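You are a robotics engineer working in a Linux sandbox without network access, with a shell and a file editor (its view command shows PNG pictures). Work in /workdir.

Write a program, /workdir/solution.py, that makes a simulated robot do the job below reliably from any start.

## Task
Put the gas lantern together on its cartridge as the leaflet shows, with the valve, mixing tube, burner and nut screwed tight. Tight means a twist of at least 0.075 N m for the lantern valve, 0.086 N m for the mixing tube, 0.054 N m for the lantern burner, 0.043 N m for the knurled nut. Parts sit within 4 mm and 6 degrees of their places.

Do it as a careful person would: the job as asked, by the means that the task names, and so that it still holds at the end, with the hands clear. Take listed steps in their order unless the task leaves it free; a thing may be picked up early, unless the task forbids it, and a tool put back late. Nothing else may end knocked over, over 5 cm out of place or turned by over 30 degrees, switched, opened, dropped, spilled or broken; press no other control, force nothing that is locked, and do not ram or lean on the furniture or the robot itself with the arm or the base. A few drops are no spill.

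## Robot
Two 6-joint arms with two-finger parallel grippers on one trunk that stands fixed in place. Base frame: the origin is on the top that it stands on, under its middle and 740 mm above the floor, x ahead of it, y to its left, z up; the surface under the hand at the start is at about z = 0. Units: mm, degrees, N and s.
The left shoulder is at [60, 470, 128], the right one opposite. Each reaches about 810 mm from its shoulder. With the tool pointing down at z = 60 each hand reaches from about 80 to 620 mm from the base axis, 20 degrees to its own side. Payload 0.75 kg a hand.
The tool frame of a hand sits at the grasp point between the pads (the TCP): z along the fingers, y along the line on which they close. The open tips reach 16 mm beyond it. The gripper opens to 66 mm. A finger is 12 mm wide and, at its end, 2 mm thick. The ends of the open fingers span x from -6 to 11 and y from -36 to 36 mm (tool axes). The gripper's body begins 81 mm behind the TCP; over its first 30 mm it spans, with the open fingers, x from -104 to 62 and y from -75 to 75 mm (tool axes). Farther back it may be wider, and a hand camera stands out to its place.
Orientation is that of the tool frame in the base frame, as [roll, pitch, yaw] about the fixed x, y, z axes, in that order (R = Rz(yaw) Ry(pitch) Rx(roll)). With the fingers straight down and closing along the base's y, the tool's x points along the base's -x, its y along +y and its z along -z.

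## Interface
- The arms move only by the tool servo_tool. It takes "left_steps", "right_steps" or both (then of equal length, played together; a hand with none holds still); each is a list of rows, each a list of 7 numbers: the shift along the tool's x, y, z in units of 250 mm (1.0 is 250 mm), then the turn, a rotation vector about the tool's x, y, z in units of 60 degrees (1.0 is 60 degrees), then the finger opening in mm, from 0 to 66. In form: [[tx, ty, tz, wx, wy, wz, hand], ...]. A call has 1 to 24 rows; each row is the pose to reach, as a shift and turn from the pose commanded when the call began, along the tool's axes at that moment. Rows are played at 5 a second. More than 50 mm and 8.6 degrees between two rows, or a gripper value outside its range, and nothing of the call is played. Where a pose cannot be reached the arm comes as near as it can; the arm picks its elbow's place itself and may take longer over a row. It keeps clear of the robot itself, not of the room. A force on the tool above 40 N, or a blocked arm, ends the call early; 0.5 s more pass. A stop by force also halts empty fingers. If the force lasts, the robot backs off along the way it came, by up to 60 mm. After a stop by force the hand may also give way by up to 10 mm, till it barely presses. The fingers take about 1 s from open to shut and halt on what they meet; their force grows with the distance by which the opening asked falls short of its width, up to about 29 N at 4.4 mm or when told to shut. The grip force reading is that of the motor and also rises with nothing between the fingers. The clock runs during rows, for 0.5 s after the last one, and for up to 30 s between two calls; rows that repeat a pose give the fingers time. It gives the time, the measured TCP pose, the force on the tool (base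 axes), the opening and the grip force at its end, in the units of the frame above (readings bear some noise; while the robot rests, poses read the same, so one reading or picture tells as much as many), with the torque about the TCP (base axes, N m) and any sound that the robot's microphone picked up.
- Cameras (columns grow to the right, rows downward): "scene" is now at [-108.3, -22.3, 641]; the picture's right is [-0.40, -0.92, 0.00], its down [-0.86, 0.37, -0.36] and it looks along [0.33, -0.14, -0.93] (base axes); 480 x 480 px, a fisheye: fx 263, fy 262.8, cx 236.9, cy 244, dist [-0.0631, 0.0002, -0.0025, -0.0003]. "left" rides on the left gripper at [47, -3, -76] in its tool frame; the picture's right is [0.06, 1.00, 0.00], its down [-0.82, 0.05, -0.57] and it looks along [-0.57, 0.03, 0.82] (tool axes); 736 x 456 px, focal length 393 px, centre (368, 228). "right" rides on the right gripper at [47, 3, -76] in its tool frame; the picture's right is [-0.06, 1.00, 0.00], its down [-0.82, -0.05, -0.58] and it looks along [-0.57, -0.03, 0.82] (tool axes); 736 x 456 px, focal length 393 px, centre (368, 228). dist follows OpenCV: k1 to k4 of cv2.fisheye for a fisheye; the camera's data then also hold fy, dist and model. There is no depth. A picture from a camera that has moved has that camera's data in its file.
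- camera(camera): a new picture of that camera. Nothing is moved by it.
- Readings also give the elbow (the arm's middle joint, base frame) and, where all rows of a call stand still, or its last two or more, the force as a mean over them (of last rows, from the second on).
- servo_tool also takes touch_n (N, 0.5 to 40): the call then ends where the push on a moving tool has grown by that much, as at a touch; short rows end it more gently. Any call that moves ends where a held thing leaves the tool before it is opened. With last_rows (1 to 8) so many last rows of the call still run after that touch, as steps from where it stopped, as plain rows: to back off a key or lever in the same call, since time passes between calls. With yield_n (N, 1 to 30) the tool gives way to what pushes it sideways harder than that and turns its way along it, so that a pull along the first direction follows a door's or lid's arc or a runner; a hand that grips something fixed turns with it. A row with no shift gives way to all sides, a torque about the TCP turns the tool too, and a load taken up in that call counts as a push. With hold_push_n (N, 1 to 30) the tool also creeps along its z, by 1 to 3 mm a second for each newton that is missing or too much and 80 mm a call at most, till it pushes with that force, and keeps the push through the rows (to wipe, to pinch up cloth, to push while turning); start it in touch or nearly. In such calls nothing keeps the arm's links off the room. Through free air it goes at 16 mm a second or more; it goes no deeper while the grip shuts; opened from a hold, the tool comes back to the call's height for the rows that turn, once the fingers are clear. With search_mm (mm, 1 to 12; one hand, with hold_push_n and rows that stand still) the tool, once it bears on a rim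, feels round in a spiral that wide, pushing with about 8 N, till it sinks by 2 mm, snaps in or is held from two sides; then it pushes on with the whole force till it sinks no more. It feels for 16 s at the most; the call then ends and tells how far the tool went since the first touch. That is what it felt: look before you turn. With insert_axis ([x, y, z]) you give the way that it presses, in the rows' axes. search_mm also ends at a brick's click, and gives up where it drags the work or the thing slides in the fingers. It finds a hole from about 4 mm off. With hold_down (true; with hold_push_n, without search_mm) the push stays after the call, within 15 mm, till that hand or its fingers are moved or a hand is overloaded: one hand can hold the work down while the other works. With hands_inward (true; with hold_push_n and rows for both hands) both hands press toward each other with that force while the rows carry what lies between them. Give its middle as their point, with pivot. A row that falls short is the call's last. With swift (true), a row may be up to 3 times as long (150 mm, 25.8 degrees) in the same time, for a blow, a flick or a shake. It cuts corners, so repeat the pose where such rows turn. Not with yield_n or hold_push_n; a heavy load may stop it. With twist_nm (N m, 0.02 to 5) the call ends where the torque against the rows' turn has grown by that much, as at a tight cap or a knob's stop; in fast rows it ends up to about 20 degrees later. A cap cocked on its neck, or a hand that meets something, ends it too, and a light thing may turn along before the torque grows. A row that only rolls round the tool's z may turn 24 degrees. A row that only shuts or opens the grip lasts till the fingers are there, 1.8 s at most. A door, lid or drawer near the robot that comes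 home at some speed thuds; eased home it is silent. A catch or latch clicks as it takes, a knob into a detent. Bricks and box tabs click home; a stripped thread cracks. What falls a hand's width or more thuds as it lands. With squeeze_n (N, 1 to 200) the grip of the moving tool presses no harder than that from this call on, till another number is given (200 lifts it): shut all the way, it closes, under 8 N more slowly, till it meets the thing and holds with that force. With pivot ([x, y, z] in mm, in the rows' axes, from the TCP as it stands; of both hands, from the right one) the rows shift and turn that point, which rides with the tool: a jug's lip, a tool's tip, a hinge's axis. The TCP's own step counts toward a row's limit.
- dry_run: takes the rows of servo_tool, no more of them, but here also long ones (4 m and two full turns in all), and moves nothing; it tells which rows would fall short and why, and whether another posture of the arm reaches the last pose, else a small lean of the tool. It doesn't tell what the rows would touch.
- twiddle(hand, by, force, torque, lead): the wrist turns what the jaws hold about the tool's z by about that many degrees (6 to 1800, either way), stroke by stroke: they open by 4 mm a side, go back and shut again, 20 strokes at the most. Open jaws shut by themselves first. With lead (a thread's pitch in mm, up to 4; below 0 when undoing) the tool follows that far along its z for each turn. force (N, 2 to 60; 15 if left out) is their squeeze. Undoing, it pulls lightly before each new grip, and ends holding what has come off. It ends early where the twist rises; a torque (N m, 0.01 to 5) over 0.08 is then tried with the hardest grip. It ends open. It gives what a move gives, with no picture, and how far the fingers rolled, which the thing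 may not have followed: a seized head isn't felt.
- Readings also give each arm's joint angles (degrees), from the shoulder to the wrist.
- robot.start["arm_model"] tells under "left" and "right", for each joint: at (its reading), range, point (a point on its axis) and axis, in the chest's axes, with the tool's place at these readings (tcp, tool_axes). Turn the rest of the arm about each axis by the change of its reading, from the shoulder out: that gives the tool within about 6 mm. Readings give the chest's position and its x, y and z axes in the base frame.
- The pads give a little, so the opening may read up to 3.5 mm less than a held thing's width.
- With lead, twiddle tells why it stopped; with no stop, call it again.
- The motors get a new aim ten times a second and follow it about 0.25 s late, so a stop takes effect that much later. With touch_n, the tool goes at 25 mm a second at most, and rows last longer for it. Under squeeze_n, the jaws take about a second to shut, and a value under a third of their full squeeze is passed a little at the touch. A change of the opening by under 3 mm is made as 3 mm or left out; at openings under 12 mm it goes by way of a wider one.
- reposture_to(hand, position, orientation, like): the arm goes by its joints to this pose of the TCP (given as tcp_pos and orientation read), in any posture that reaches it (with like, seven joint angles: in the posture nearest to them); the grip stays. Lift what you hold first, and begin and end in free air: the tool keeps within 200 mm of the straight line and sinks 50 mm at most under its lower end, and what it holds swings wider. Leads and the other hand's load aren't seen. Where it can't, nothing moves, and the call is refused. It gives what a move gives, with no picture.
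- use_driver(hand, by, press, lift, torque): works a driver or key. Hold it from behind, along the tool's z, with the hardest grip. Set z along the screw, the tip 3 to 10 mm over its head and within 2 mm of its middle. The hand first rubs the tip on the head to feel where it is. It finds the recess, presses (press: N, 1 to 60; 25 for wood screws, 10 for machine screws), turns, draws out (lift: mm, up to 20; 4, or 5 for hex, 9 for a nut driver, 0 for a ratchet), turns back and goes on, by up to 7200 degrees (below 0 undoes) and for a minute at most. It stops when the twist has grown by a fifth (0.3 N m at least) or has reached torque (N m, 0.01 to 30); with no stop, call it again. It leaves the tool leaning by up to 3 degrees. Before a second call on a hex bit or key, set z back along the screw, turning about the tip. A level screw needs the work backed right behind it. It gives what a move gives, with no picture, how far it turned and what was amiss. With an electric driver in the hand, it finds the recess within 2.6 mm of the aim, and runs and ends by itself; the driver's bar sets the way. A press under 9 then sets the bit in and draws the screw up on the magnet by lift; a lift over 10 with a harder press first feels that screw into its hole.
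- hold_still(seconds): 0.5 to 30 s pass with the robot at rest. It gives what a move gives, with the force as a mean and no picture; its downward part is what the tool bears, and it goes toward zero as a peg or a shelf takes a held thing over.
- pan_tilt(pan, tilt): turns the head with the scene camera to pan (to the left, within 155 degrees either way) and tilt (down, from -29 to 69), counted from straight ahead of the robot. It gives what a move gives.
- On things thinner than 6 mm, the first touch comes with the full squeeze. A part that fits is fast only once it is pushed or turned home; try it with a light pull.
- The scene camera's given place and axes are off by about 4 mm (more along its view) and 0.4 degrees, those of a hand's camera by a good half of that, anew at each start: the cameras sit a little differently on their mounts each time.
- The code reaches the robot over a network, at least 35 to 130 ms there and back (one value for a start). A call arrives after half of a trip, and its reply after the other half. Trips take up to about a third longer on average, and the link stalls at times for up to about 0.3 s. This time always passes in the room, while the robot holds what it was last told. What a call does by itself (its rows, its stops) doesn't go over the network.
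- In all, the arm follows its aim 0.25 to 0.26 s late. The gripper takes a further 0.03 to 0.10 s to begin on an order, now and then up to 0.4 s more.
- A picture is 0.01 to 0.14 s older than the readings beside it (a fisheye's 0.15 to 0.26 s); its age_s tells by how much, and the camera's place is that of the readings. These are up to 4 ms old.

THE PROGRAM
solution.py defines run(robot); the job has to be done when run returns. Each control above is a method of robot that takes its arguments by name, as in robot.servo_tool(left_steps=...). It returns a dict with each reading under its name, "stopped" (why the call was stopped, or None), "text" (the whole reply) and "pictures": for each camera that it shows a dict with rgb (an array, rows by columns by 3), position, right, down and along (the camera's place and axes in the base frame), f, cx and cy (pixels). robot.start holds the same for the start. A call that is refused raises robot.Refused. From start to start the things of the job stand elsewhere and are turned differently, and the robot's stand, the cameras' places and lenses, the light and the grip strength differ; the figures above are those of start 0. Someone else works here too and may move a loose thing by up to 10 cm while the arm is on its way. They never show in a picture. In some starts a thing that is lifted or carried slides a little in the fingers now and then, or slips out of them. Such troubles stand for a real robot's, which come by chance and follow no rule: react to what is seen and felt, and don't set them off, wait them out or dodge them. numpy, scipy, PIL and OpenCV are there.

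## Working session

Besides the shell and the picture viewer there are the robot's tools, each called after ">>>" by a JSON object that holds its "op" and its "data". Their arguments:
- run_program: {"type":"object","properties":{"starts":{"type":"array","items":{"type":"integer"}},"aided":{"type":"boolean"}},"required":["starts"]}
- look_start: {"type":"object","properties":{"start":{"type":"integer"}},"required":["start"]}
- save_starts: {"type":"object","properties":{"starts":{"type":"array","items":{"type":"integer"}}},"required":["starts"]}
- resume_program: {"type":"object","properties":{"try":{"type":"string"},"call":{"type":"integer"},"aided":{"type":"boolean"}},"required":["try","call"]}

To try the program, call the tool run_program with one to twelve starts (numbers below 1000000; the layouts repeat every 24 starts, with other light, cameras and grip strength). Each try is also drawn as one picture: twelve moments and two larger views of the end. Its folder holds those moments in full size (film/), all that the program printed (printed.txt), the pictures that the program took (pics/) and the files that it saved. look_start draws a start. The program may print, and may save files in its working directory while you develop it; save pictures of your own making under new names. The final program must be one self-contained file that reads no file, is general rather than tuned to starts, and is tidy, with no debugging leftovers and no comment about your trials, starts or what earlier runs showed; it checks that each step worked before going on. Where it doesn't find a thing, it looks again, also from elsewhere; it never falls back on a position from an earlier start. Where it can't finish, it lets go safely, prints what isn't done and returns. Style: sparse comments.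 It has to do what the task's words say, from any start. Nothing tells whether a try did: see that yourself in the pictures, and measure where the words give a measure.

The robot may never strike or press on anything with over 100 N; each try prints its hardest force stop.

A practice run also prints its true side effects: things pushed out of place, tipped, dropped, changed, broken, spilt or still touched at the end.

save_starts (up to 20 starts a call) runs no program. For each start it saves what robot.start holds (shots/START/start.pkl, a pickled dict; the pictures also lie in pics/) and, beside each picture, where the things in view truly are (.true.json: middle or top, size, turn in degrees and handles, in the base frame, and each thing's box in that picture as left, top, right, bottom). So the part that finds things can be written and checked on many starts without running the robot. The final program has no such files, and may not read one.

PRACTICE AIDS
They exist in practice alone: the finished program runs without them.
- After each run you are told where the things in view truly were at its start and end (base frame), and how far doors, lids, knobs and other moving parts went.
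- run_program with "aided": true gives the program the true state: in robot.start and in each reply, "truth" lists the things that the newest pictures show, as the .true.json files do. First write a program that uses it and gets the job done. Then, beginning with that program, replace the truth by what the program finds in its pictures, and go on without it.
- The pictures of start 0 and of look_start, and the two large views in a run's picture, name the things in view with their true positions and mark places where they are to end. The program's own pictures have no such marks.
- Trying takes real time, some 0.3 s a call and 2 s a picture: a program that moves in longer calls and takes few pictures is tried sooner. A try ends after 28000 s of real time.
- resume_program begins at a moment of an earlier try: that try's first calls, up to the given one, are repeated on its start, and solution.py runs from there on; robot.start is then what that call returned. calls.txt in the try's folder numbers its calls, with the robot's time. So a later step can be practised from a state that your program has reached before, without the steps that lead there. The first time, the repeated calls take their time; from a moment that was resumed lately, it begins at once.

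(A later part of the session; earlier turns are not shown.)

```bash
cd /workdir && cat src/a_geom.py
```

```text
"""Puts the gas lantern together on its cartridge.

The outlines of the parts are fitted to the hand cameras' pictures. One filter follows where the parts
are and how far the arms truly lie from their readings; the arms are steered by that estimate.
Lengths are in mm, angles in radians, poses are 4 x 4 matrices.
"""
from itertools import product

import cv2
import numpy as np

DEG = np.pi / 180
UP = np.array([0, 0, 1.])


# ---------------------------------------------------------------- poses

def rot(v):
    return cv2.Rodrigues(np.asarray(v, float))[0]


def rotvec(R):
    v = np.array([R[2, 1] - R[1, 2], R[0, 2] - R[2, 0], R[1, 0] - R[0, 1]]) / 2
    s, c = np.linalg.norm(v), (np.trace(R) - 1) / 2
    return v * np.arctan2(s, c) / max(s, 1e-12) if c > -.99 else cv2.Rodrigues(R)[0].ravel()


def pose(t=(0, 0, 0), R=np.eye(3)):
    T = np.eye(4)
    T[:3, :3], T[:3, 3] = R, t
    return T


def inv(T):
    return pose(-T[:3, :3].T @ T[:3, 3], T[:3, :3].T)


def apply(T, P):
    return P @ T[:3, :3].T + T[:3, 3]


def moved(T, d):
    """T shifted by d[:3] and turned about its own origin by d[3:]."""
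    return pose(T[:3, 3] + d[:3], rot(d[3:]) @ T[:3, :3])


def gap(A, B):
    """The move that takes B to A."""
    return np.r_[A[:3, 3] - B[:3, 3], rotvec(A[:3, :3] @ B[:3, :3].T)]


def raised(T, z):
    return pose(z * UP) @ T


def skew(v):
    return np.array([[0, -v[2], v[1]], [v[2], 0, -v[0]], [-v[1], v[0], 0]])


def unit(v):
    return v / np.maximum(np.linalg.norm(v, axis=-1, keepdims=True), 1e-9)


def bearing(v):
    return np.arctan2(v[1], v[0])


def toward(angle):
    return np.array([np.cos(angle), np.sin(angle), 0])


def wrap(angle, period=2 * np.pi):
    return (angle + period / 2) % period - period / 2


def squared(columns):
    u, _, vt = np.linalg.svd(np.array(columns, float).T)
    return u @ vt


def spread(xy=0., z=0., tilt=0., yaw=0.):
    """Standard deviations of a pose, from mm and degrees."""
    return np.array([xy, xy, z, tilt * DEG, tilt * DEG, yaw * DEG])


# ---------------------------------------------------------------- shapes

class Lathe:
    """A body of revolution, from closed anticlockwise (r, z) outlines; marks are further circles."""

    def __init__(self, *outlines, marks=(), crease=25, clear=False):
        corners, sides = [], []
        for line in outlines:
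            line = np.array(line, float)
            run = np.roll(line, -1, 0) - line
            normal = unit(np.c_[run[:, 1], -run[:, 0]])
            for i, (r, z) in enumerate(line):
                if r > 0:
                    sharp = normal[i] @ normal[i - 1] < np.cos(crease * DEG)
                    corners.append([r, z, *normal[i - 1], *normal[i], sharp])
                if r > 0 or run[i, 0] > 0:
                    sides.append([r, z, *run[i], *normal[i]])
        corners += [[r, z, nr, nz, nr, nz, 1] for r, z, nr, nz in marks]
        self.corners, self.sides, self.clear = np.array(corners), np.array(sides), clear
        self.radius, self.height = self.corners[:, :2].max(0)

    def hides(self, P, eye):
        hit = np.zeros(len(P), bool)
        if self.clear:
            return hit
        D = eye - P
        r, z, dr, dz = self.sides.T[:4]
        dz = np.where(np.abs(dz) < 1e-3, 1e-3, dz)
        a0, a1 = r + dr / dz * (P[:, 2:] - z), dr / dz * D[:, 2:]
        A = (D[:, :2] ** 2).sum(1)[:, None] - a1 ** 2
        B = (P[:, :2] * D[:, :2]).sum(1)[:, None] - a0 * a1
        disc = B * B - A * ((P[:, :2] ** 2).sum(1)[:, None] - a0 ** 2)
        for sign in (1, -1):
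            t = (-B + sign * np.sqrt(np.maximum(disc, 0))) / np.where(np.abs(A) < 1e-9, 1e-9, A)
            along = (P[:, 2:] + t * D[:, 2:] - z) / dz
            hit |= ((disc > 0) & (t > 0) & (t < 1) & (along >= 0) & (along <= 1)).any(1)
        return hit

    def edges(self, eye, step):
        """Points and tangents of the creases and silhouettes that are seen from eye."""
        rows = []
        for i, (r, z, ar, az, br, bz, sharp) in enumerate(self.corners):
            n = max(10, int(2 * np.pi * r / step))
            a = (np.arange(n) + .37 * i) * 2 * np.pi / n
            out = eye[0] * np.cos(a) + eye[1] * np.sin(a) - r
            front, back = out * ar + (eye[2] - z) * az > 0, out * br + (eye[2] - z) * bz > 0
            a = a[front | back if sharp else front != back]
            rows.append(np.column_stack([a, np.tile([r, z, 0, 1, 0, ar + br, az + bz], (len(a), 1))]))
        for r, z, dr, dz, nr, nz in self.sides[self.sides[:, 4] > 1e-3]:
            cos = (r - nz * (eye[2] - z) / nr) / max(np.hypot(*eye[:2]), 1e-6)
            n = int(np.hypot(dr, dz) / step + .5)
            if abs(cos) < 1 and n:
                rows += [[[bearing(eye) + sign * np.arccos(cos), r + k * dr, z + k * dz, dr, 0, dz, nr, nz]]
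                         for sign in (1, -1) for k in (np.arange(n) + .5) / n]
        a, r, z, tr, ta, tz, nr, nz = np.vstack(rows).T
        c, s = np.cos(a), np.sin(a)
        P = np.c_[r * c, r * s, z]
        seen = ~self.hides(P + .15 * unit(np.c_[nr * c, nr * s, nz]), eye)
        return P[seen], unit(np.c_[tr * c - ta * s, tr * s + ta * c, tz])[seen]


def along_segments(A, B, step):
    n = (np.linalg.norm(B - A, axis=1) / step).astype(int)
    i = np.repeat(np.arange(len(A)), n)
    share = (np.arange(len(i)) - np.repeat(np.cumsum(n) - n, n) + 1) / (n[i] + 1)
    return A[i] + share[:, None] * (B - A)[i], unit(B - A)[i], i


class Prisms:
    """Convex solids, each given as (number of corners, angle of the first, (r, z) sections)."""

    def __init__(self, *solids):
        lines, self.solids = [], []
        for n, first, sections in solids:
            a = first * DEG + np.arange(n) * 2 * np.pi / n
            rings = [np.c_[r * np.cos(a), r * np.sin(a), np.full(n, z)] for r, z in sections]
            walls = [unit(np.cross(np.roll(lo, -1, 0) - lo, hi - lo)) for lo, hi in zip(rings, rings[1:])]
            faces = [np.tile(-UP, (n, 1))] + walls + [np.tile(UP, (n, 1))]
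            for k, ring in enumerate(rings):
                lines += zip(ring, np.roll(ring, -1, 0), faces[k], faces[k + 1])
            for k, wall in enumerate(walls):
                lines += zip(rings[k], rings[k + 1], np.roll(wall, 1, 0), wall)
            N = np.vstack(walls + [UP, -UP])
            self.solids.append((N, (N * np.vstack(rings[:-1] + [rings[-1][0], rings[0][0]])).sum(1)))
        self.lines = np.array(lines)
        self.radius, self.height = np.hypot(*self.lines[:, 0, :2].T).max(), self.lines[:, 0, 2].max()

    def hides(self, P, eye):
        hit = np.zeros(len(P), bool)
        for N, level in self.solids:
            rate = (eye - P) @ N.T
            t = (level - P @ N.T) / np.where(np.abs(rate) < 1e-9, 1e-9, rate)
            hit |= np.maximum(np.where(rate < 0, t, 0).max(1), 0) < np.minimum(np.where(rate >= 0, t, 1).min(1), 1)
        return hit

    def edges(self, eye, step):
        lines = self.lines[((eye - self.lines[:, :1]) * self.lines[:, 2:]).sum(2).max(1) > 0]
        P, T, i = along_segments(lines[:, 0], lines[:, 1], step)
        seen = ~self.hides(P + .15 * (lines[i, 2] + lines[i, 3]), eye)
        return P[seen], T[seen]


class Joined:
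    """Two shapes as one."""

    def __init__(self, a, b):
        self.pairs, self.radius, self.height = ((a, b), (b, a)), max(a.radius, b.radius), max(a.height, b.height)

    def hides(self, P, eye):
        return np.any([shape.hides(P, eye) for shape, _ in self.pairs], 0)

    def edges(self, eye, step):
        rows = [np.hstack(shape.edges(eye, step)) for shape, _ in self.pairs]
        return np.hsplit(np.vstack([r[~other.hides(r[:, :3], eye)] for r, (_, other) in zip(rows, self.pairs)]), 2)


class Fingers:
    """The fingers' sharp edges and their outlines in the tool frame, at one opening."""
    LINES = np.array([[(7.5, .09, 16), (-1.66, .01, 16)], [(-1.66, .01, 16), (-23.5, 6.04, -45)],
                      [(8.4, 2.51, 15), (15.73, 17.8, -20.97)]])
    OUTLINE = np.array([(7.5, 0, 16.5), (-3, 0, 16.5), (-27, 6.5, -48), (-27, 60, -48), (30, 60, -48),
                        (29, 18, -45), (19.5, 20, -36), (7.5, 1.5, 16.5)])
    radius, height = 30, 0

    def __init__(self, width):
        self.lines = np.vstack([(self.LINES + [0, width / 2, 0]) * [1, s, 1] for s in (1, -1)])
        self.outlines = [(self.OUTLINE + [0, width / 2, 0]) * [1, s, 1] for s in (1, -1)]

    def edges(self, eye, step):
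        return along_segments(self.lines[:, 0], self.lines[:, 1], step)[:2]


def wire(r, z):
    return [(r + 1.7 * np.cos(a), z + 1.7 * np.sin(a)) for a in np.arange(8) * np.pi / 4]


SHAPES = {
    'cartridge': Lathe([(0, 0), (56.8, 0), (56.8, 2.1), (57.1, 2.1), (57.1, 11.7), (54.2, 11.7), (54.2, 55.8),
                        (49.3, 67), (36.2, 76.5), (17, 81.3), (17, 85.7), (4.8, 85.7), (4.8, 91.6), (3.9, 94.7),
                        (0, 94.7)], marks=[(11.85, 85.7, 0, 1)], crease=40),
    'valve': Lathe([(0, 0), (15.2, 0), (16, 1), (16, 28.6), (15.1, 30), (7.8, 30), (7.8, 42.7), (7.5, 43.7),
                    (4.1, 43.7), (4.1, 20), (0, 20)], crease=30),
    'holder': Prisms((4, 45, [(31.2, 0), (31.2, 11.7)]), (6, 0, [(6.5, 11.7), (6.5, 22.4), (4.2, 24.9)])),
    'jet': Joined(Prisms((6, 0, [(6.44, 9.15), (6.44, 18.6), (4.08, 20.45)])),
                  Lathe([(0, 0), (3.93, 0), (3.93, 9.05), (0, 9.05)])),
    'seat': Lathe([(8.45, 0), (41.9, 0), (41.9, 14.45), (39.9, 14.45), (39.9, 2.1), (33, 2.1), (33, 8.5),
                   (31.4, 8.5), (31.4, 2.1), (8.45, 2.1)]),
    'tube': Lathe([(0, 0), (13.75, 0), (13.75, 23.2), (12.05, 27.7), (6.95, 29.9), (6.95, 45.9), (4.7, 45.9),
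                   (4.7, 52.9), (3.9, 54.7), (0, 54.7)], crease=28),
    'burner': Lathe([(0, 0), (11.9, 0), (11.9, 16.8), (11, 18.5), (3, 18.5), (3, 92.6), (1.95, 94), (0, 94)],
                    marks=[(3, 84.4, 1, 0)], crease=35),
    'mantle': Lathe([(3.5, 0), (11, 0), (14, 5), (14, 23.8), (9.9, 30), (3.5, 30)], crease=28),
    'guard': Lathe(wire(36.2, 1.7), wire(36.2, 38), wire(36.2, 70.2)),
    'globe': Lathe([(27.5, 0), (29.9, 0), (29.9, 99.8), (27.5, 99.8)], clear=True),
    'shield': Lathe([(3.35, 0), (32.5, 0), (32.5, 2), (11.1, 3.5), (11.1, 12.8), (9.9, 13.5), (3.35, 13.5)]),
    'hood': Lathe([(3.45, 0), (47.1, 0), (47.1, 1.4), (18, 12.7), (18, 22.7), (16, 24.8), (3.45, 24.8)]),
    'nut': Lathe([(0, 0), (12.9, 0), (12.9, 13.1), (10.3, 17), (5.5, 19.6), (0, 20)],
                 marks=[(12.9, 13.1, 1, .5)], crease=60),
}
```

```bash
cd /workdir && cat src/b_vision.py
```

```text
# ---------------------------------------------------------------- pictures

class View:
    """One picture; points are given in its camera's frame."""

    def __init__(self, picture):
        self.picture, self.rgb = picture, np.ascontiguousarray(picture['rgb'])
        self.f, self.centre = float(picture['f']), np.array([picture['cx'], picture['cy']], np.float32) - .5
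        self.dist = picture.get('dist')
        self.given = pose(picture['position'], squared([picture['right'], picture['down'], picture['along']]))
        self.size = np.array(self.rgb.shape[1::-1])
        self.smooth = cv2.GaussianBlur(self.rgb.astype(np.float32), (0, 0), .7)
        self.blind = np.ones(self.rgb.shape[:2], np.uint8)
        self.blind[3:-3, 3:-3] = 0
        self.maps = None

    def halved(self):
        half = View(dict(self.picture, rgb=cv2.resize(self.rgb, None, fx=.5, fy=.5, interpolation=cv2.INTER_AREA),
                         **{key: self.picture[key] / 2 for key in ('f', 'cx', 'cy')}))
        half.blind |= self.blind[::2, ::2]
        return half

    def greens(self):
        """The picture's green tint alone, in which glass stands out."""
        r, g, b = cv2.GaussianBlur(self.smooth + 8, (0, 0), 1).transpose(2, 0, 1)
        tint = g / np.sqrt(r * b)
        green = View(dict(self.picture, rgb=np.dstack([100 * (tint / np.median(tint)) ** 8] * 3)))
        green.blind = self.blind
        return green

    def project(self, X):
        u = X[..., :2] / np.maximum(X[..., 2:], 1)
        if self.dist is not None:
            r = np.maximum(np.linalg.norm(u, axis=-1, keepdims=True), 1e-6)
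            a = np.arctan(r)
            u = u / r * a * (1 + a * a * (float(self.dist[0]) + a * a * float(self.dist[1] + self.dist[2])))
        return u * self.f + self.centre

    def pixel(self, u):
        u = np.clip(u + .5, 0, self.size - 1).astype(np.int32)
        return u[..., 1], u[..., 0]

    def tint(self, X):
        r, g, b = np.log(self.smooth[self.pixel(self.project(X))] + 8).T
        return np.c_[(r + g + b) / 3, r - b, g - (r + b) / 2]

    def cover(self, outlines):
        mask = np.zeros_like(self.blind)
        for X in outlines:
            cv2.fillPoly(mask, [self.project(X).round().astype(np.int32)], 1)
        self.blind |= cv2.dilate(mask, np.ones((11, 11), np.uint8))

    def outline(self, shape, T, pixels, others=()):
        """A shape's edge samples: points, picture points and normals, and which of them are in sight."""
        P, tangent = shape.edges(inv(T)[:3, 3], pixels * np.linalg.norm(apply(T, shape.height / 2 * UP)) / self.f)
        X = apply(T, P)
        u = self.project(X)
        run = unit(self.project(apply(T, P + .1 * tangent)) - u)
        # Edges that fall on one another count once.
        free = np.zeros(len(X), bool)
        free[np.unique(np.round(u / (.6 * pixels)) @ [1, 1e4], return_index=True)[1]] = True
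        free &= X[:, 2] > 20
        for other, S in others:
            free[free] = ~other.hides(apply(inv(S), X[free]), inv(S)[:3, 3])
        return X[free], u[free], (run[:, ::-1] * [1, -1])[free], self.blind[self.pixel(u[free])] == 0

    def edge_maps(self):
        """Edge strength, for each of eight directions."""
        if self.maps is None:
            coarse = self.dist is None
            image = cv2.GaussianBlur(np.sqrt(self.rgb.astype(np.float32) + 8) * 20, (0, 0), 1.1 if coarse else .6)
            gx, gy = cv2.Sobel(image, -1, 1, 0) / 8, cv2.Sobel(image, -1, 0, 1) / 8
            e = np.array([np.linalg.norm(gx * float(np.cos(a)) + gy * float(np.sin(a)), axis=2)
                          for a in np.arange(8) * np.pi / 8])
            e = np.maximum(e - .8 * np.roll(e, 4, 0), 0)
            self.maps = np.array([cv2.GaussianBlur(m, (0, 0), 1.2 if coarse else .5) for m in e / (e + 3)])
            self.maps -= .8 * cv2.GaussianBlur(self.maps.mean(0), (0, 0), 5)
            self.maps[:, self.blind > 0] = .03
        return self.maps

    def match(self, u, normal, reach):
        """Offset and strength of the best edge along each normal."""
        d = np.arange(-reach - .5, reach + .75, .5)
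        line = u[:, None] + d[:, None] * normal[:, None]
        aside = (normal[:, ::-1] * [-1, 1])[:, None]
        rgb = sum(cv2.remap(self.smooth, (line + k * aside).astype(np.float32), None, cv2.INTER_LINEAR,
                            borderMode=cv2.BORDER_REPLICATE) for k in (-1.5, 0, 1.5)) / 3
        g = np.linalg.norm(rgb[:, 2:] - rgb[:, :-2], axis=2) * np.sqrt(40 / (rgb.mean((1, 2)) + 15))[:, None]
        a, b, c, d = g[:, :-2], g[:, 1:-1], g[:, 2:], d[2:-2]
        peak = np.where((b >= a) & (b > c), b, 0)
        j = np.argmax(peak / (peak + 6) * np.exp(-.5 * (d / (.6 * reach)) ** 2), 1)
        a, b, c, peak = (m[np.arange(len(u)), j] for m in (a, b, c, peak))
        return d[j] + .5 * np.clip(.5 * (a - c) / np.minimum(a - 2 * b + c, -1e-6), -.5, .5), peak

    def slopes(self, X, normal, T):
        """How the edge points move along their normals with the pose."""
        g = np.c_[normal, -(normal * X[:, :2]).sum(1) / X[:, 2]] * self.f / X[:, 2:]
        return np.c_[g, np.cross(X - T[:3, 3], g)]


def samples(n):
    """Evenly scattered points in the six-dimensional cube from -1 to 1."""
    return 2 * ((.5 + np.arange(n)[:, None] * 1.1127756842787055 ** -np.arange(1, 7)) % 1) - 1


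def scan(view, shape, T, cov, others=(), keep=3):
    """Tries the poses that cov allows around T; gives the best few as (score, pose)."""
    X, _, normal, _ = view.outline(shape, T, 4 if view.dist is None else 2, others)
    if len(X) < 12:
        return []
    pick = np.linspace(0, len(X) - 1, min(len(X), 130)).astype(int)
    X, normal = X[pick], normal[pick]
    root = np.linalg.cholesky(cov + 1e-12 * np.eye(6))
    _, pixels, axes = np.linalg.svd(view.slopes(X, normal, T) @ root / np.sqrt(len(X)), full_matrices=False)
    cells = np.maximum(pixels * (2.2 if view.dist is None else 4), 1)
    z = 2.4 * samples(int(min(np.prod(cells), 30000))) * (cells > 1)
    moves = (z @ axes @ root.T).astype(np.float32)
    direction = np.round(np.arctan2(normal[:, 1], normal[:, 0]) * 8 / np.pi).astype(int) % 8
    levers = np.array([np.c_[np.eye(3), -skew(x - T[:3, 3])] for x in X], np.float32).reshape(-1, 6).T
    shifts, score = [], []
    for chunk in np.array_split(moves, len(moves) // 3000 + 1):
        u = view.project(X.astype(np.float32) + (chunk @ levers).reshape(len(chunk), -1, 3))
        score.append(view.edge_maps()[(direction, *view.pixel(u))].mean(1))
        shifts.append(u[:, ::16])
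    score, shifts, best = np.concatenate(score), np.concatenate(shifts), []
    while len(best) < keep and score.max() > -1:
        i = np.argmax(score)
        best.append((score[i], moved(T, moves[i].astype(float))))
        score[np.abs(shifts - shifts[i]).max((1, 2)) < 6] = -1
    return best


class Fit:
    """A shape's pose fitted to a picture's edges from start, under the prior (mean, cov)."""

    def __init__(self, view, shape, start, mean, cov, others=()):
        self.T, self.score, self.count, self.share = start, 0., 0, 0.
        prior = np.linalg.inv(cov + 1e-12 * np.eye(6))
        for reach in (6, 4, 3, 2.5, 2.5):
            X, u, normal, seen = view.outline(shape, self.T, 3.5, others)
            if seen.sum() < 15:
                return
            off, strength = view.match(u[seen], normal[seen], reach)
            J, d = view.slopes(X[seen], normal[seen], self.T), np.zeros(6)
            for _ in range(3):
                w = (strength > 1.5) * strength / (strength + 6) / (1 + ((J @ d - off) * 5 / reach) ** 2)
                self.info = J.T @ (J * w[:, None])
                d = np.linalg.solve(self.info + prior, J.T @ (w * off) - prior @ gap(self.T, mean))
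            self.T, miss = moved(self.T, d), J @ d - off
        self.slope = J.T @ (w * miss)
        self.count, self.share = seen.sum(), seen.mean()
        self.score = np.mean(strength / (strength + 3) * np.exp(-.5 * (miss / .7) ** 2))
        self.merit = self.score * self.share ** .3 - .004 * gap(self.T, mean) @ prior @ gap(self.T, mean)


# Brightness, red against blue and green of each part, relative to the table.
TINTS = {
    'cartridge': (-.1, 1, .02), 'valve': (-.64, .44, .1), 'holder': (-.21, .67, .07), 'seat': (-.8, -.13, .3),
    'tube': (-.47, 1.09, .3), 'burner': (-.08, .03, 0), 'mantle': (.12, .07, 0), 'guard': (-.03, .01, 0),
    'globe': (-.12, -.01, .03), 'shield': (0, .04, 0), 'hood': (-.71, -.13, .3), 'nut': (-.29, 1.06, .3),
    'jet': (-.3, .8, .2),
}
CIRCLE = np.array([toward(a) for a in np.arange(12) * np.pi / 6])


def off_colour(view, name, T, table):
    """How badly the colours in and around a part at T suit that part standing on the table."""
    shape, wanted = SHAPES[name], np.array(TINTS[name])
    around = np.median(view.tint(apply(T, CIRCLE * (shape.radius + 14))), 0)
    inside = view.tint(apply(T, CIRCLE * shape.radius / 2 + UP * min(shape.height / 2, 15))).mean(0)
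    z = np.r_[(inside - around - wanted) / (np.array([.1, .025, .012]) + .18 * np.abs(wanted) + .03 * abs(wanted[1])),
              (around - table) / [.2, .12 if name == 'cartridge' else .03, .02]]
    return np.log1p(z @ z / 6)


def novelties(view, first, table):
    """The places on the table where a scene picture shows something that the first one did not, as (strength, spot)."""
    spots = np.mgrid[-55:520:5, -540:540:5, 10:11].T[0]
    X = apply(inv(view.given), spots.reshape(-1, 3))
    now = view.tint(X)
    new = np.minimum(*(np.linalg.norm((now - old) * [1, 1, 4], axis=1) for old in (first.tint(X), table)))
    new = cv2.GaussianBlur(np.minimum(new, .4).reshape(spots.shape[:2]), (0, 0), 1.5)
    peaks = (new == cv2.dilate(new, np.ones((9, 9)))) & (new > .06)
    return list(zip(new[peaks], spots[peaks] * [1., 1, 0]))


def find_leaflet(view, table):
    """The pose of the middle of the leaflet's foot, y pointing to its back; None if it isn't seen."""
    grey = np.log(view.smooth.mean(2) + 8) - table[0]
    pale = cv2.morphologyEx((grey > .17).astype(np.uint8), cv2.MORPH_CLOSE, np.ones((5, 5), np.uint8))
    bare = np.abs(grey + .15) < .3
    x, v, dx, dv = np.array([(x, 0, 0, 1) for x in np.linspace(-195, 195, 11)]
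                            + [(s * 210, v, -s, 0) for s in (1, -1) for v in range(15, 200, 30)]).T
    best = np.eye(4)
    for step, span, turns, margin in ((14, 650, np.arange(0, 360, 4), 14), (3, 24, np.arange(-5, 6), 6)):
        rims = [np.c_[x + k * dx, (v + k * dv) * .45, np.maximum(v + k * dv, 0) * .89] for k in (margin, -margin)]
        spots = best[:3, 3] + np.mgrid[-span:span:step, -span:span:step, :1].reshape(3, -1).T
        top = 0
        for R in [rot(turn * DEG * UP) @ best[:3, :3] for turn in turns]:
            facing = spots[unit(spots) @ R[:, 1] > .4]
            inner, outer = (view.pixel(view.project(apply(inv(view.given), facing[:, None] + rim @ R.T)))
                            for rim in rims)
            score = (pale[inner] * bare[outer]).mean(1)
            if score.max(initial=0) > top:
                top, best = score.max(), pose(facing[np.argmax(score)], R)
    return best if top > .55 else None


# ---------------------------------------------------------------- estimate

class Filter:
    """Kalman filter over the errors of all frames."""

    def __init__(self, frames=26):
        self.x, self.P, self.used = np.zeros(6 * frames), np.zeros((6 * frames, 6 * frames)), 0

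    def claim(self):
        self.used += 6
        return slice(self.used - 6, self.used)

    def forget(self, slot, sigma):
        self.x[slot] = self.P[slot] = self.P[:, slot] = 0
        self.loosen(slot, sigma)

    def loosen(self, slot, sigma):
        root = np.diag(sigma) if sigma.ndim == 1 else sigma
        self.P[slot, slot] += root @ root.T

    def relative(self, eye, frame):
        """The frame's pose as seen from eye, and its slopes with the state."""
        (A, JA), (B, JB) = eye.locate(), frame.locate()
        J, R = JB - JA, A[:3, :3].T
        return inv(A) @ B, np.vstack([R @ (J[:3] - skew(B[:3, 3]) @ J[3:]), R @ J[3:]])

    def absorb(self, eye, frame, fit, noise, gate=np.inf):
        """Takes a fit in, unless it disagrees with the estimate by more than gate."""
        damp = np.linalg.inv(np.eye(6) + fit.info @ noise)
        info, slope, before = damp @ fit.info, damp @ fit.slope, self.x.copy()
        for _ in range(3):
            T, H = self.relative(eye, frame)
            cov = H @ self.P @ H.T
            gain = np.linalg.inv(np.eye(6) + info @ cov)
            pull = gain @ (info @ (gap(T, fit.T) - H @ (self.x - before)) + slope)
            self.x = before - self.P @ H.T @ pull
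        self.surprise = pull @ (cov + noise) @ pull
        if self.surprise > gate:
            self.x = before
            return False
        self.P -= self.P @ H.T @ gain @ info @ H @ self.P
        self.P = (self.P + self.P.T) / 2
        return True


class Frame:
    """An uncertain pose in a parent frame."""

    def __init__(self, est, parent=None, T=np.eye(4), sigma=np.zeros(6)):
        self.est, self.slot = est, est.claim()
        self.put(parent, T, sigma)

    def put(self, parent, T, sigma):
        self.parent, self.rest = parent, T
        self.est.forget(self.slot, sigma)

    @property
    def local(self):
        return moved(self.rest, self.est.x[self.slot])

    @property
    def T(self):
        return self.locate()[0]

    def locate(self):
        """The pose in the base frame, and the twist that each state gives it."""
        T, J = self.parent.locate() if self.parent else (np.eye(4), np.zeros((6, len(self.est.x))))
        R, T = T[:3, :3], T @ self.local
        J[:, self.slot] = np.block([[R, skew(T[:3, 3]) @ R], [np.zeros((3, 3)), R]])
        return T, J
```

```bash
cd /workdir && cat src/c_arm.py
```

```text
# ---------------------------------------------------------------- arms

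SHOULDER, ROLL = np.eye(6)[[1, 5]]
STIFFNESS = 2e5  # of the shoulder, N mm a radian


class Trouble(Exception):
    """A step did not work."""


def hand_axes(heading, lean=0.):
    """Fingers down, the camera looking toward heading; lean tips the fingers that way."""
    return rot(heading * UP) @ rot([0, -lean, 0]) @ np.diag([-1, 1, -1.])


def heading_of(T):
    return bearing(T[:, 1]) - np.pi / 2


class Arm:
    """One arm. Joint angles are as read; poses are true ones, as far as the filter knows them."""
    JOINTS = [0, 1, 3, 4, 5, 6]

    def __init__(self, robot, est, side):
        self.robot, self.est, self.side = robot, est, side
        model, chest = robot.start['arm_model'][side], np.array(robot.start['chest position'])
        self.zero = np.radians(model['at'])[self.JOINTS]
        self.points = np.array(model['point'])[self.JOINTS] + chest
        self.axes = unit(np.array(model['axis'])[self.JOINTS])
        self.home = pose(model['tcp'] + chest, squared(model['tool_axes']))
        self.low, self.high = np.radians(model['range'])[self.JOINTS].T + np.array([[2 * DEG], [-2 * DEG]])
        self.low[2] = 19 * DEG
        self.shoulder, self.sense = self.points[1], np.sign(self.axes[0, 2])
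        self.base = Frame(est, sigma=np.array([6, 2, 1, .1 * DEG, .2 * DEG, 0]))
        self.slot = est.claim()
        est.forget(self.slot, np.array([.6, .6, .6, 1.5, 2.5, 3]) * DEG)
        self.tool = Frame(est, self)
        self.held = self.hold = self.grasp = self.taken = self.heading = self.view = None
        self.parked = self.calibrated = False
        self.read(robot.start)
        self.aim, self.opening = self.q + self.friction(self.q)[0], min(self.width, 66.)
        mount = inv(self.chain(self.q)[0]) @ View(robot.start['pictures'][side]).given
        self.eye = Frame(est, self.tool, mount, spread(2, 2.5, .25, .25))

    def chain(self, q):
        """The nominal tool pose, and a point and the direction of each joint's axis."""
        R, t, P, A = np.eye(3), np.zeros(3), np.zeros((6, 3)), np.zeros((6, 3))
        for j in range(6):
            P[j], A[j] = R @ self.points[j] + t, R @ self.axes[j]
            R = R @ rot(self.axes[j] * (q[j] - self.zero[j]))
            t = P[j] - R @ self.points[j]
        return pose(t, R) @ self.home, P, A

    def slopes(self, q):
        T, P, A = self.chain(q)
        return T, np.c_[np.cross(A, T[:3, 3] - P), A].T

    def locate(self):
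        B, J = self.base.locate()
        T, P, A = self.chain(self.q + self.est.x[self.slot])
        A = A @ B[:3, :3].T
        J[:, self.slot] = np.c_[np.cross(apply(B, P), A), A].T
        return B @ T, J

    def at(self, q):
        return self.base.local @ self.chain(q + self.est.x[self.slot])[0]

    def above(self, T):
        return self.at(self.q)[2, 3] - T[2, 3]

    def solve(self, T, seed=None):
        """The joint angles that put the tool at T, or None."""
        T, offsets = inv(self.base.local) @ T, self.est.x[self.slot]
        if seed is None:
            waist = self.radial(T[:3, 3] - 200 * T[:3, 2])
            seed = np.r_[self.sense * waist, np.radians([10, 80, 0, 90]), self.sense * wrap(waist - heading_of(T))]
        q = seed.copy()
        for _ in range(14):
            now, J = self.slopes(q + offsets)
            miss = gap(T, now)
            if np.abs(miss * [1, 1, 1, 300, 300, 300]).max() < .02:
                return q
            step = np.linalg.lstsq(J, miss, rcond=None)[0]
            q = np.clip(q + step / max(1, np.abs(step).max() / .5), self.low, self.high)
        return None

    def within_reach(self, T):
        """T, with the tool leaning outward about its finger tips if the arm needs that."""
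        tips = apply(T, 16 * UP)
        for lean in range(0, 40, 2):
            leaning = pose(tips, rot(lean * DEG * toward(self.radial(tips) - np.pi / 2))) @ pose(-tips) @ T
            q = self.solve(leaning)
            if q is not None and q[2] > self.low[2] + DEG:
                return leaning
        raise Trouble('out of reach')

    def radial(self, point):
        return bearing(point - self.shoulder)

    def read(self, reply):
        """Takes in a reply; the tool's pose sharpens the rounded joint angles."""
        self.reply, self.width = reply, reply[self.side + '_gripper_width']
        roll, pitch, yaw = np.radians(reply[self.side + '_orientation'])
        told = pose(reply[self.side + '_tcp_pos'], rot([0, 0, yaw]) @ rot([0, pitch, 0]) @ rot([roll, 0, 0]))
        q = np.radians(reply[self.side + '_joint angles'])[self.JOINTS]
        T, J = self.slopes(q)
        weight = 1 / spread(.1, .1, .04, .04)
        self.q = q + np.linalg.lstsq(np.vstack([J * weight[:, None], np.eye(6) / (.035 * DEG)]),
                                     np.r_[gap(told, T) * weight, np.zeros(6)], rcond=None)[0]
        self.est.forget(self.tool.slot, spread(.12, .15, .035, .035))

    def friction(self, q):
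        """Middle and half width of the band by which each joint trails its command."""
        reach = np.linalg.norm((self.chain(q)[1][4] - self.shoulder)[:2])
        return (np.array([0, .45 - .0037 * reach, -.38, 0, 0, 0]) * DEG,
                np.array([.08, .22 + .0019 * reach, .17, .13, .06, .12]) * DEG)

    def play(self, steps, aim, **options):
        """Plays rows that end at aim; tells why they were cut short, if they were."""
        try:
            self.read(self.robot.servo_tool(**{self.side + '_steps': steps}, **options))
        except self.robot.Refused as refusal:
            raise Trouble(refusal)
        stopped = self.reply['stopped'] or ('out of reach' if 'out of reach' in self.reply['text'] else None)
        self.aim = self.q.copy() if stopped else aim
        return stopped

    def send(self, aims, opening=None, **options):
        """Commands the joints along aims."""
        if opening is not None:
            self.opening = float(np.clip(opening, 0, 66))
        rows = []
        for a, b in zip([self.aim] + list(aims), aims):
            rates = np.array([self.slopes(q)[1] @ (b - a) for q in np.linspace(a, b, 5)])
            n = int(max(np.linalg.norm(rates[:, :3], axis=1).max() / 38, np.abs(b - a)[:5].max() / (5 * DEG),
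                        np.linalg.norm(rates[:, 3:], axis=1).max() / (7 * DEG))) + 1
            rows += [a + (b - a) * (k + 1) / n for k in range(n)]
        for k in range(0, len(rows), 24):
            back = inv(self.chain(self.aim)[0])
            steps = [gap(back @ self.chain(q)[0], np.eye(4)) for q in rows[k:k + 24]]
            steps = [[*(d[:3] / 250).tolist(), *(d[3:] / (60 * DEG)).tolist(), self.opening] for d in steps]
            stopped = self.play(steps, rows[k:k + 24][-1], **options)
            if stopped:
                raise Trouble(stopped)

    def follow(self, path, opening=None):
        """Leads the joints along path, commanding ahead of their friction."""
        begin = last = self.q
        aims = []
        for q in path:
            middle, half = self.friction(q)
            side = np.sign(q - last) * (np.abs(q - last) > .04 * DEG)
            if not aims:
                aims.append(last + self.friction(last)[0] + side * half)
            aims.append(q + middle + side * half)
            begin, last = last, q
        self.send(aims + aims[-1:], opening)
        miss = (self.q - last) * (np.abs(last - begin) > .3 * DEG)
        self.aim = self.aim + miss * np.clip(np.abs(miss) / DEG, .25, 1)

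    def glide(self, T, step=12.):
        """Goes straight to T."""
        start, path = self.at(self.q), [self.q]
        d = gap(T, start)
        n = int(max(np.linalg.norm(d[:3]) / step, np.linalg.norm(d[3:]) / (6 * DEG))) + 1
        for k in range(n):
            S = moved(start, d * (k + 1) / n)
            q = self.solve(S, path[-1])
            path.append(self.solve(self.within_reach(S), path[-1]) if q is None and k < n - 1 else q)
            if path[-1] is None:
                raise Trouble('out of reach')
        self.follow(path[1:])

    def poise(self, T, point, tries=4):
        """Gets ready to come down to T by the shoulder alone; a fading shake frees the other joints of friction."""
        goal = self.solve(T, self.q)
        if goal is None:
            raise Trouble('out of reach')
        # A nearly straight elbow follows its aim only loosely.
        loose = np.clip(55 * DEG / goal[2], 1, 1.6) ** 2
        J = self.slopes(goal)[1]
        hover, (middle, half) = goal + SHOULDER * 4 * loose / J[2, 1], self.friction(goal)
        shake = np.array([.35, 0, .6, -.6 * np.sign(J[:2, 0] @ J[:2, 3]), -.7 * np.sign(J[:2, 2] @ J[:2, 4]), .4])
        for _ in range(tries):
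            off = hover[1] - self.q[1]
            rows = [hover + middle + SHOULDER * np.sign(off) * half[1]] * 2 if abs(off * J[2, 1]) > 1.5 else []
            self.send(rows + [hover + middle + k * shake * DEG for k in (1, -.85, .7, -.55, .4, -.3, .2, -.1, 0)])
            self.aim = self.aim + .8 * (self.q - hover) * [1, .4 if rows else 0, 1 / loose, 1, 1 / loose, 1]
            miss = apply(T, point) - apply(self.at(self.q + SHOULDER * (goal[1] - self.q[1])), point)
            log('   poise', miss, (self.q - hover) / DEG)  #D
            if np.linalg.norm(miss[:2]) < .5 * loose and abs((hover[1] - self.q[1]) * J[2, 1]) < 3 * loose:
                break

    def sink(self, depth, push=0., rows=4):
        """Lowers the tool by the shoulder alone; what it meets is pressed by about push (N) more."""
        lever = self.slopes(self.q)[1][2, 1]
        middle, half = self.friction(self.q)
        edge = self.q[1] + middle[1] + half[1]
        ends = np.linspace(edge, edge - (depth + push * lever ** 2 / STIFFNESS) / lever, rows)
        self.send([self.aim + SHOULDER * (end - self.aim[1]) for end in [*ends, ends[-1]]])

    def roll(self, angle, step=20 * DEG, **options):
        """Turns the hand about its own z; tells whether the twist stopped it."""
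        n = int(np.ceil(abs(angle) / step))
        for k in range(0, n, 22):
            turns = angle / n * np.arange(1, min(22, n - k) + 1)
            steps = [[0, 0, 0, 0, 0, float(turn / (60 * DEG)), self.opening] for turn in [*turns, turns[-1]]]
            stopped = self.play(steps, self.aim + ROLL * self.sense * turns[-1], **options)
            if stopped and 'torque' not in stopped:
                raise Trouble(stopped)
            if stopped:
                return True
        return False

    @property
    def rolled(self):
        return self.sense * self.q[5]

    def twist(self):
        """The torque with which the hand turns clockwise."""
        return -self.chain(self.q)[0][:3, 2] @ self.robot.hold_still(seconds=.8)[self.side + '_wrist_torque']

    def ease(self, fully=False):
        """Stops pressing; if fully, also by what the shoulder's friction would keep up."""
        middle, half = self.friction(self.q)
        self.send([self.q + middle - .8 * fully * SHOULDER * half] * 2)

    def grip(self, opening, rows=5, **options):
        self.send([self.aim] * rows, opening, **options)

    def body(self, opening=None):
        """Points that outline the fingers and the hand, in the tool frame."""
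        half = (self.opening if opening is None else opening) / 2
        fingers = [(x, s * (half + y), z) for s in (1, -1) for z, xs, y in
                   ((16, (-2, 8), 2), (-2, (-9, 12), 10), (-21, (-16, 0, 17), 19), (-45, (-24, -7, 10, 28), 26),
                    (-65, (-24, -7, 10, 28), 34)) for x in xs]
        rail = [(x, y, -81) for x in range(-36, 37, 18) for y in np.linspace(-75, 75, 9)]
        spine = [(x, y, -81) for x in (-104, -87, -70, -53, 62) for y in (-34, -17, 0, 17, 34)]
        upper = [(x, y, z) for x, y in ((-36, 75), (36, 75), (0, 75), (-104, 34), (-104, 0), (62, 34), (62, 0))
                 for y in {y, -y} for z in (-115, -150)]
        return np.array(fingers + rail + spine + upper + [(47, y, -68) for y in (-18, 0, 18)] + [(0, 0, -200)], float)
```

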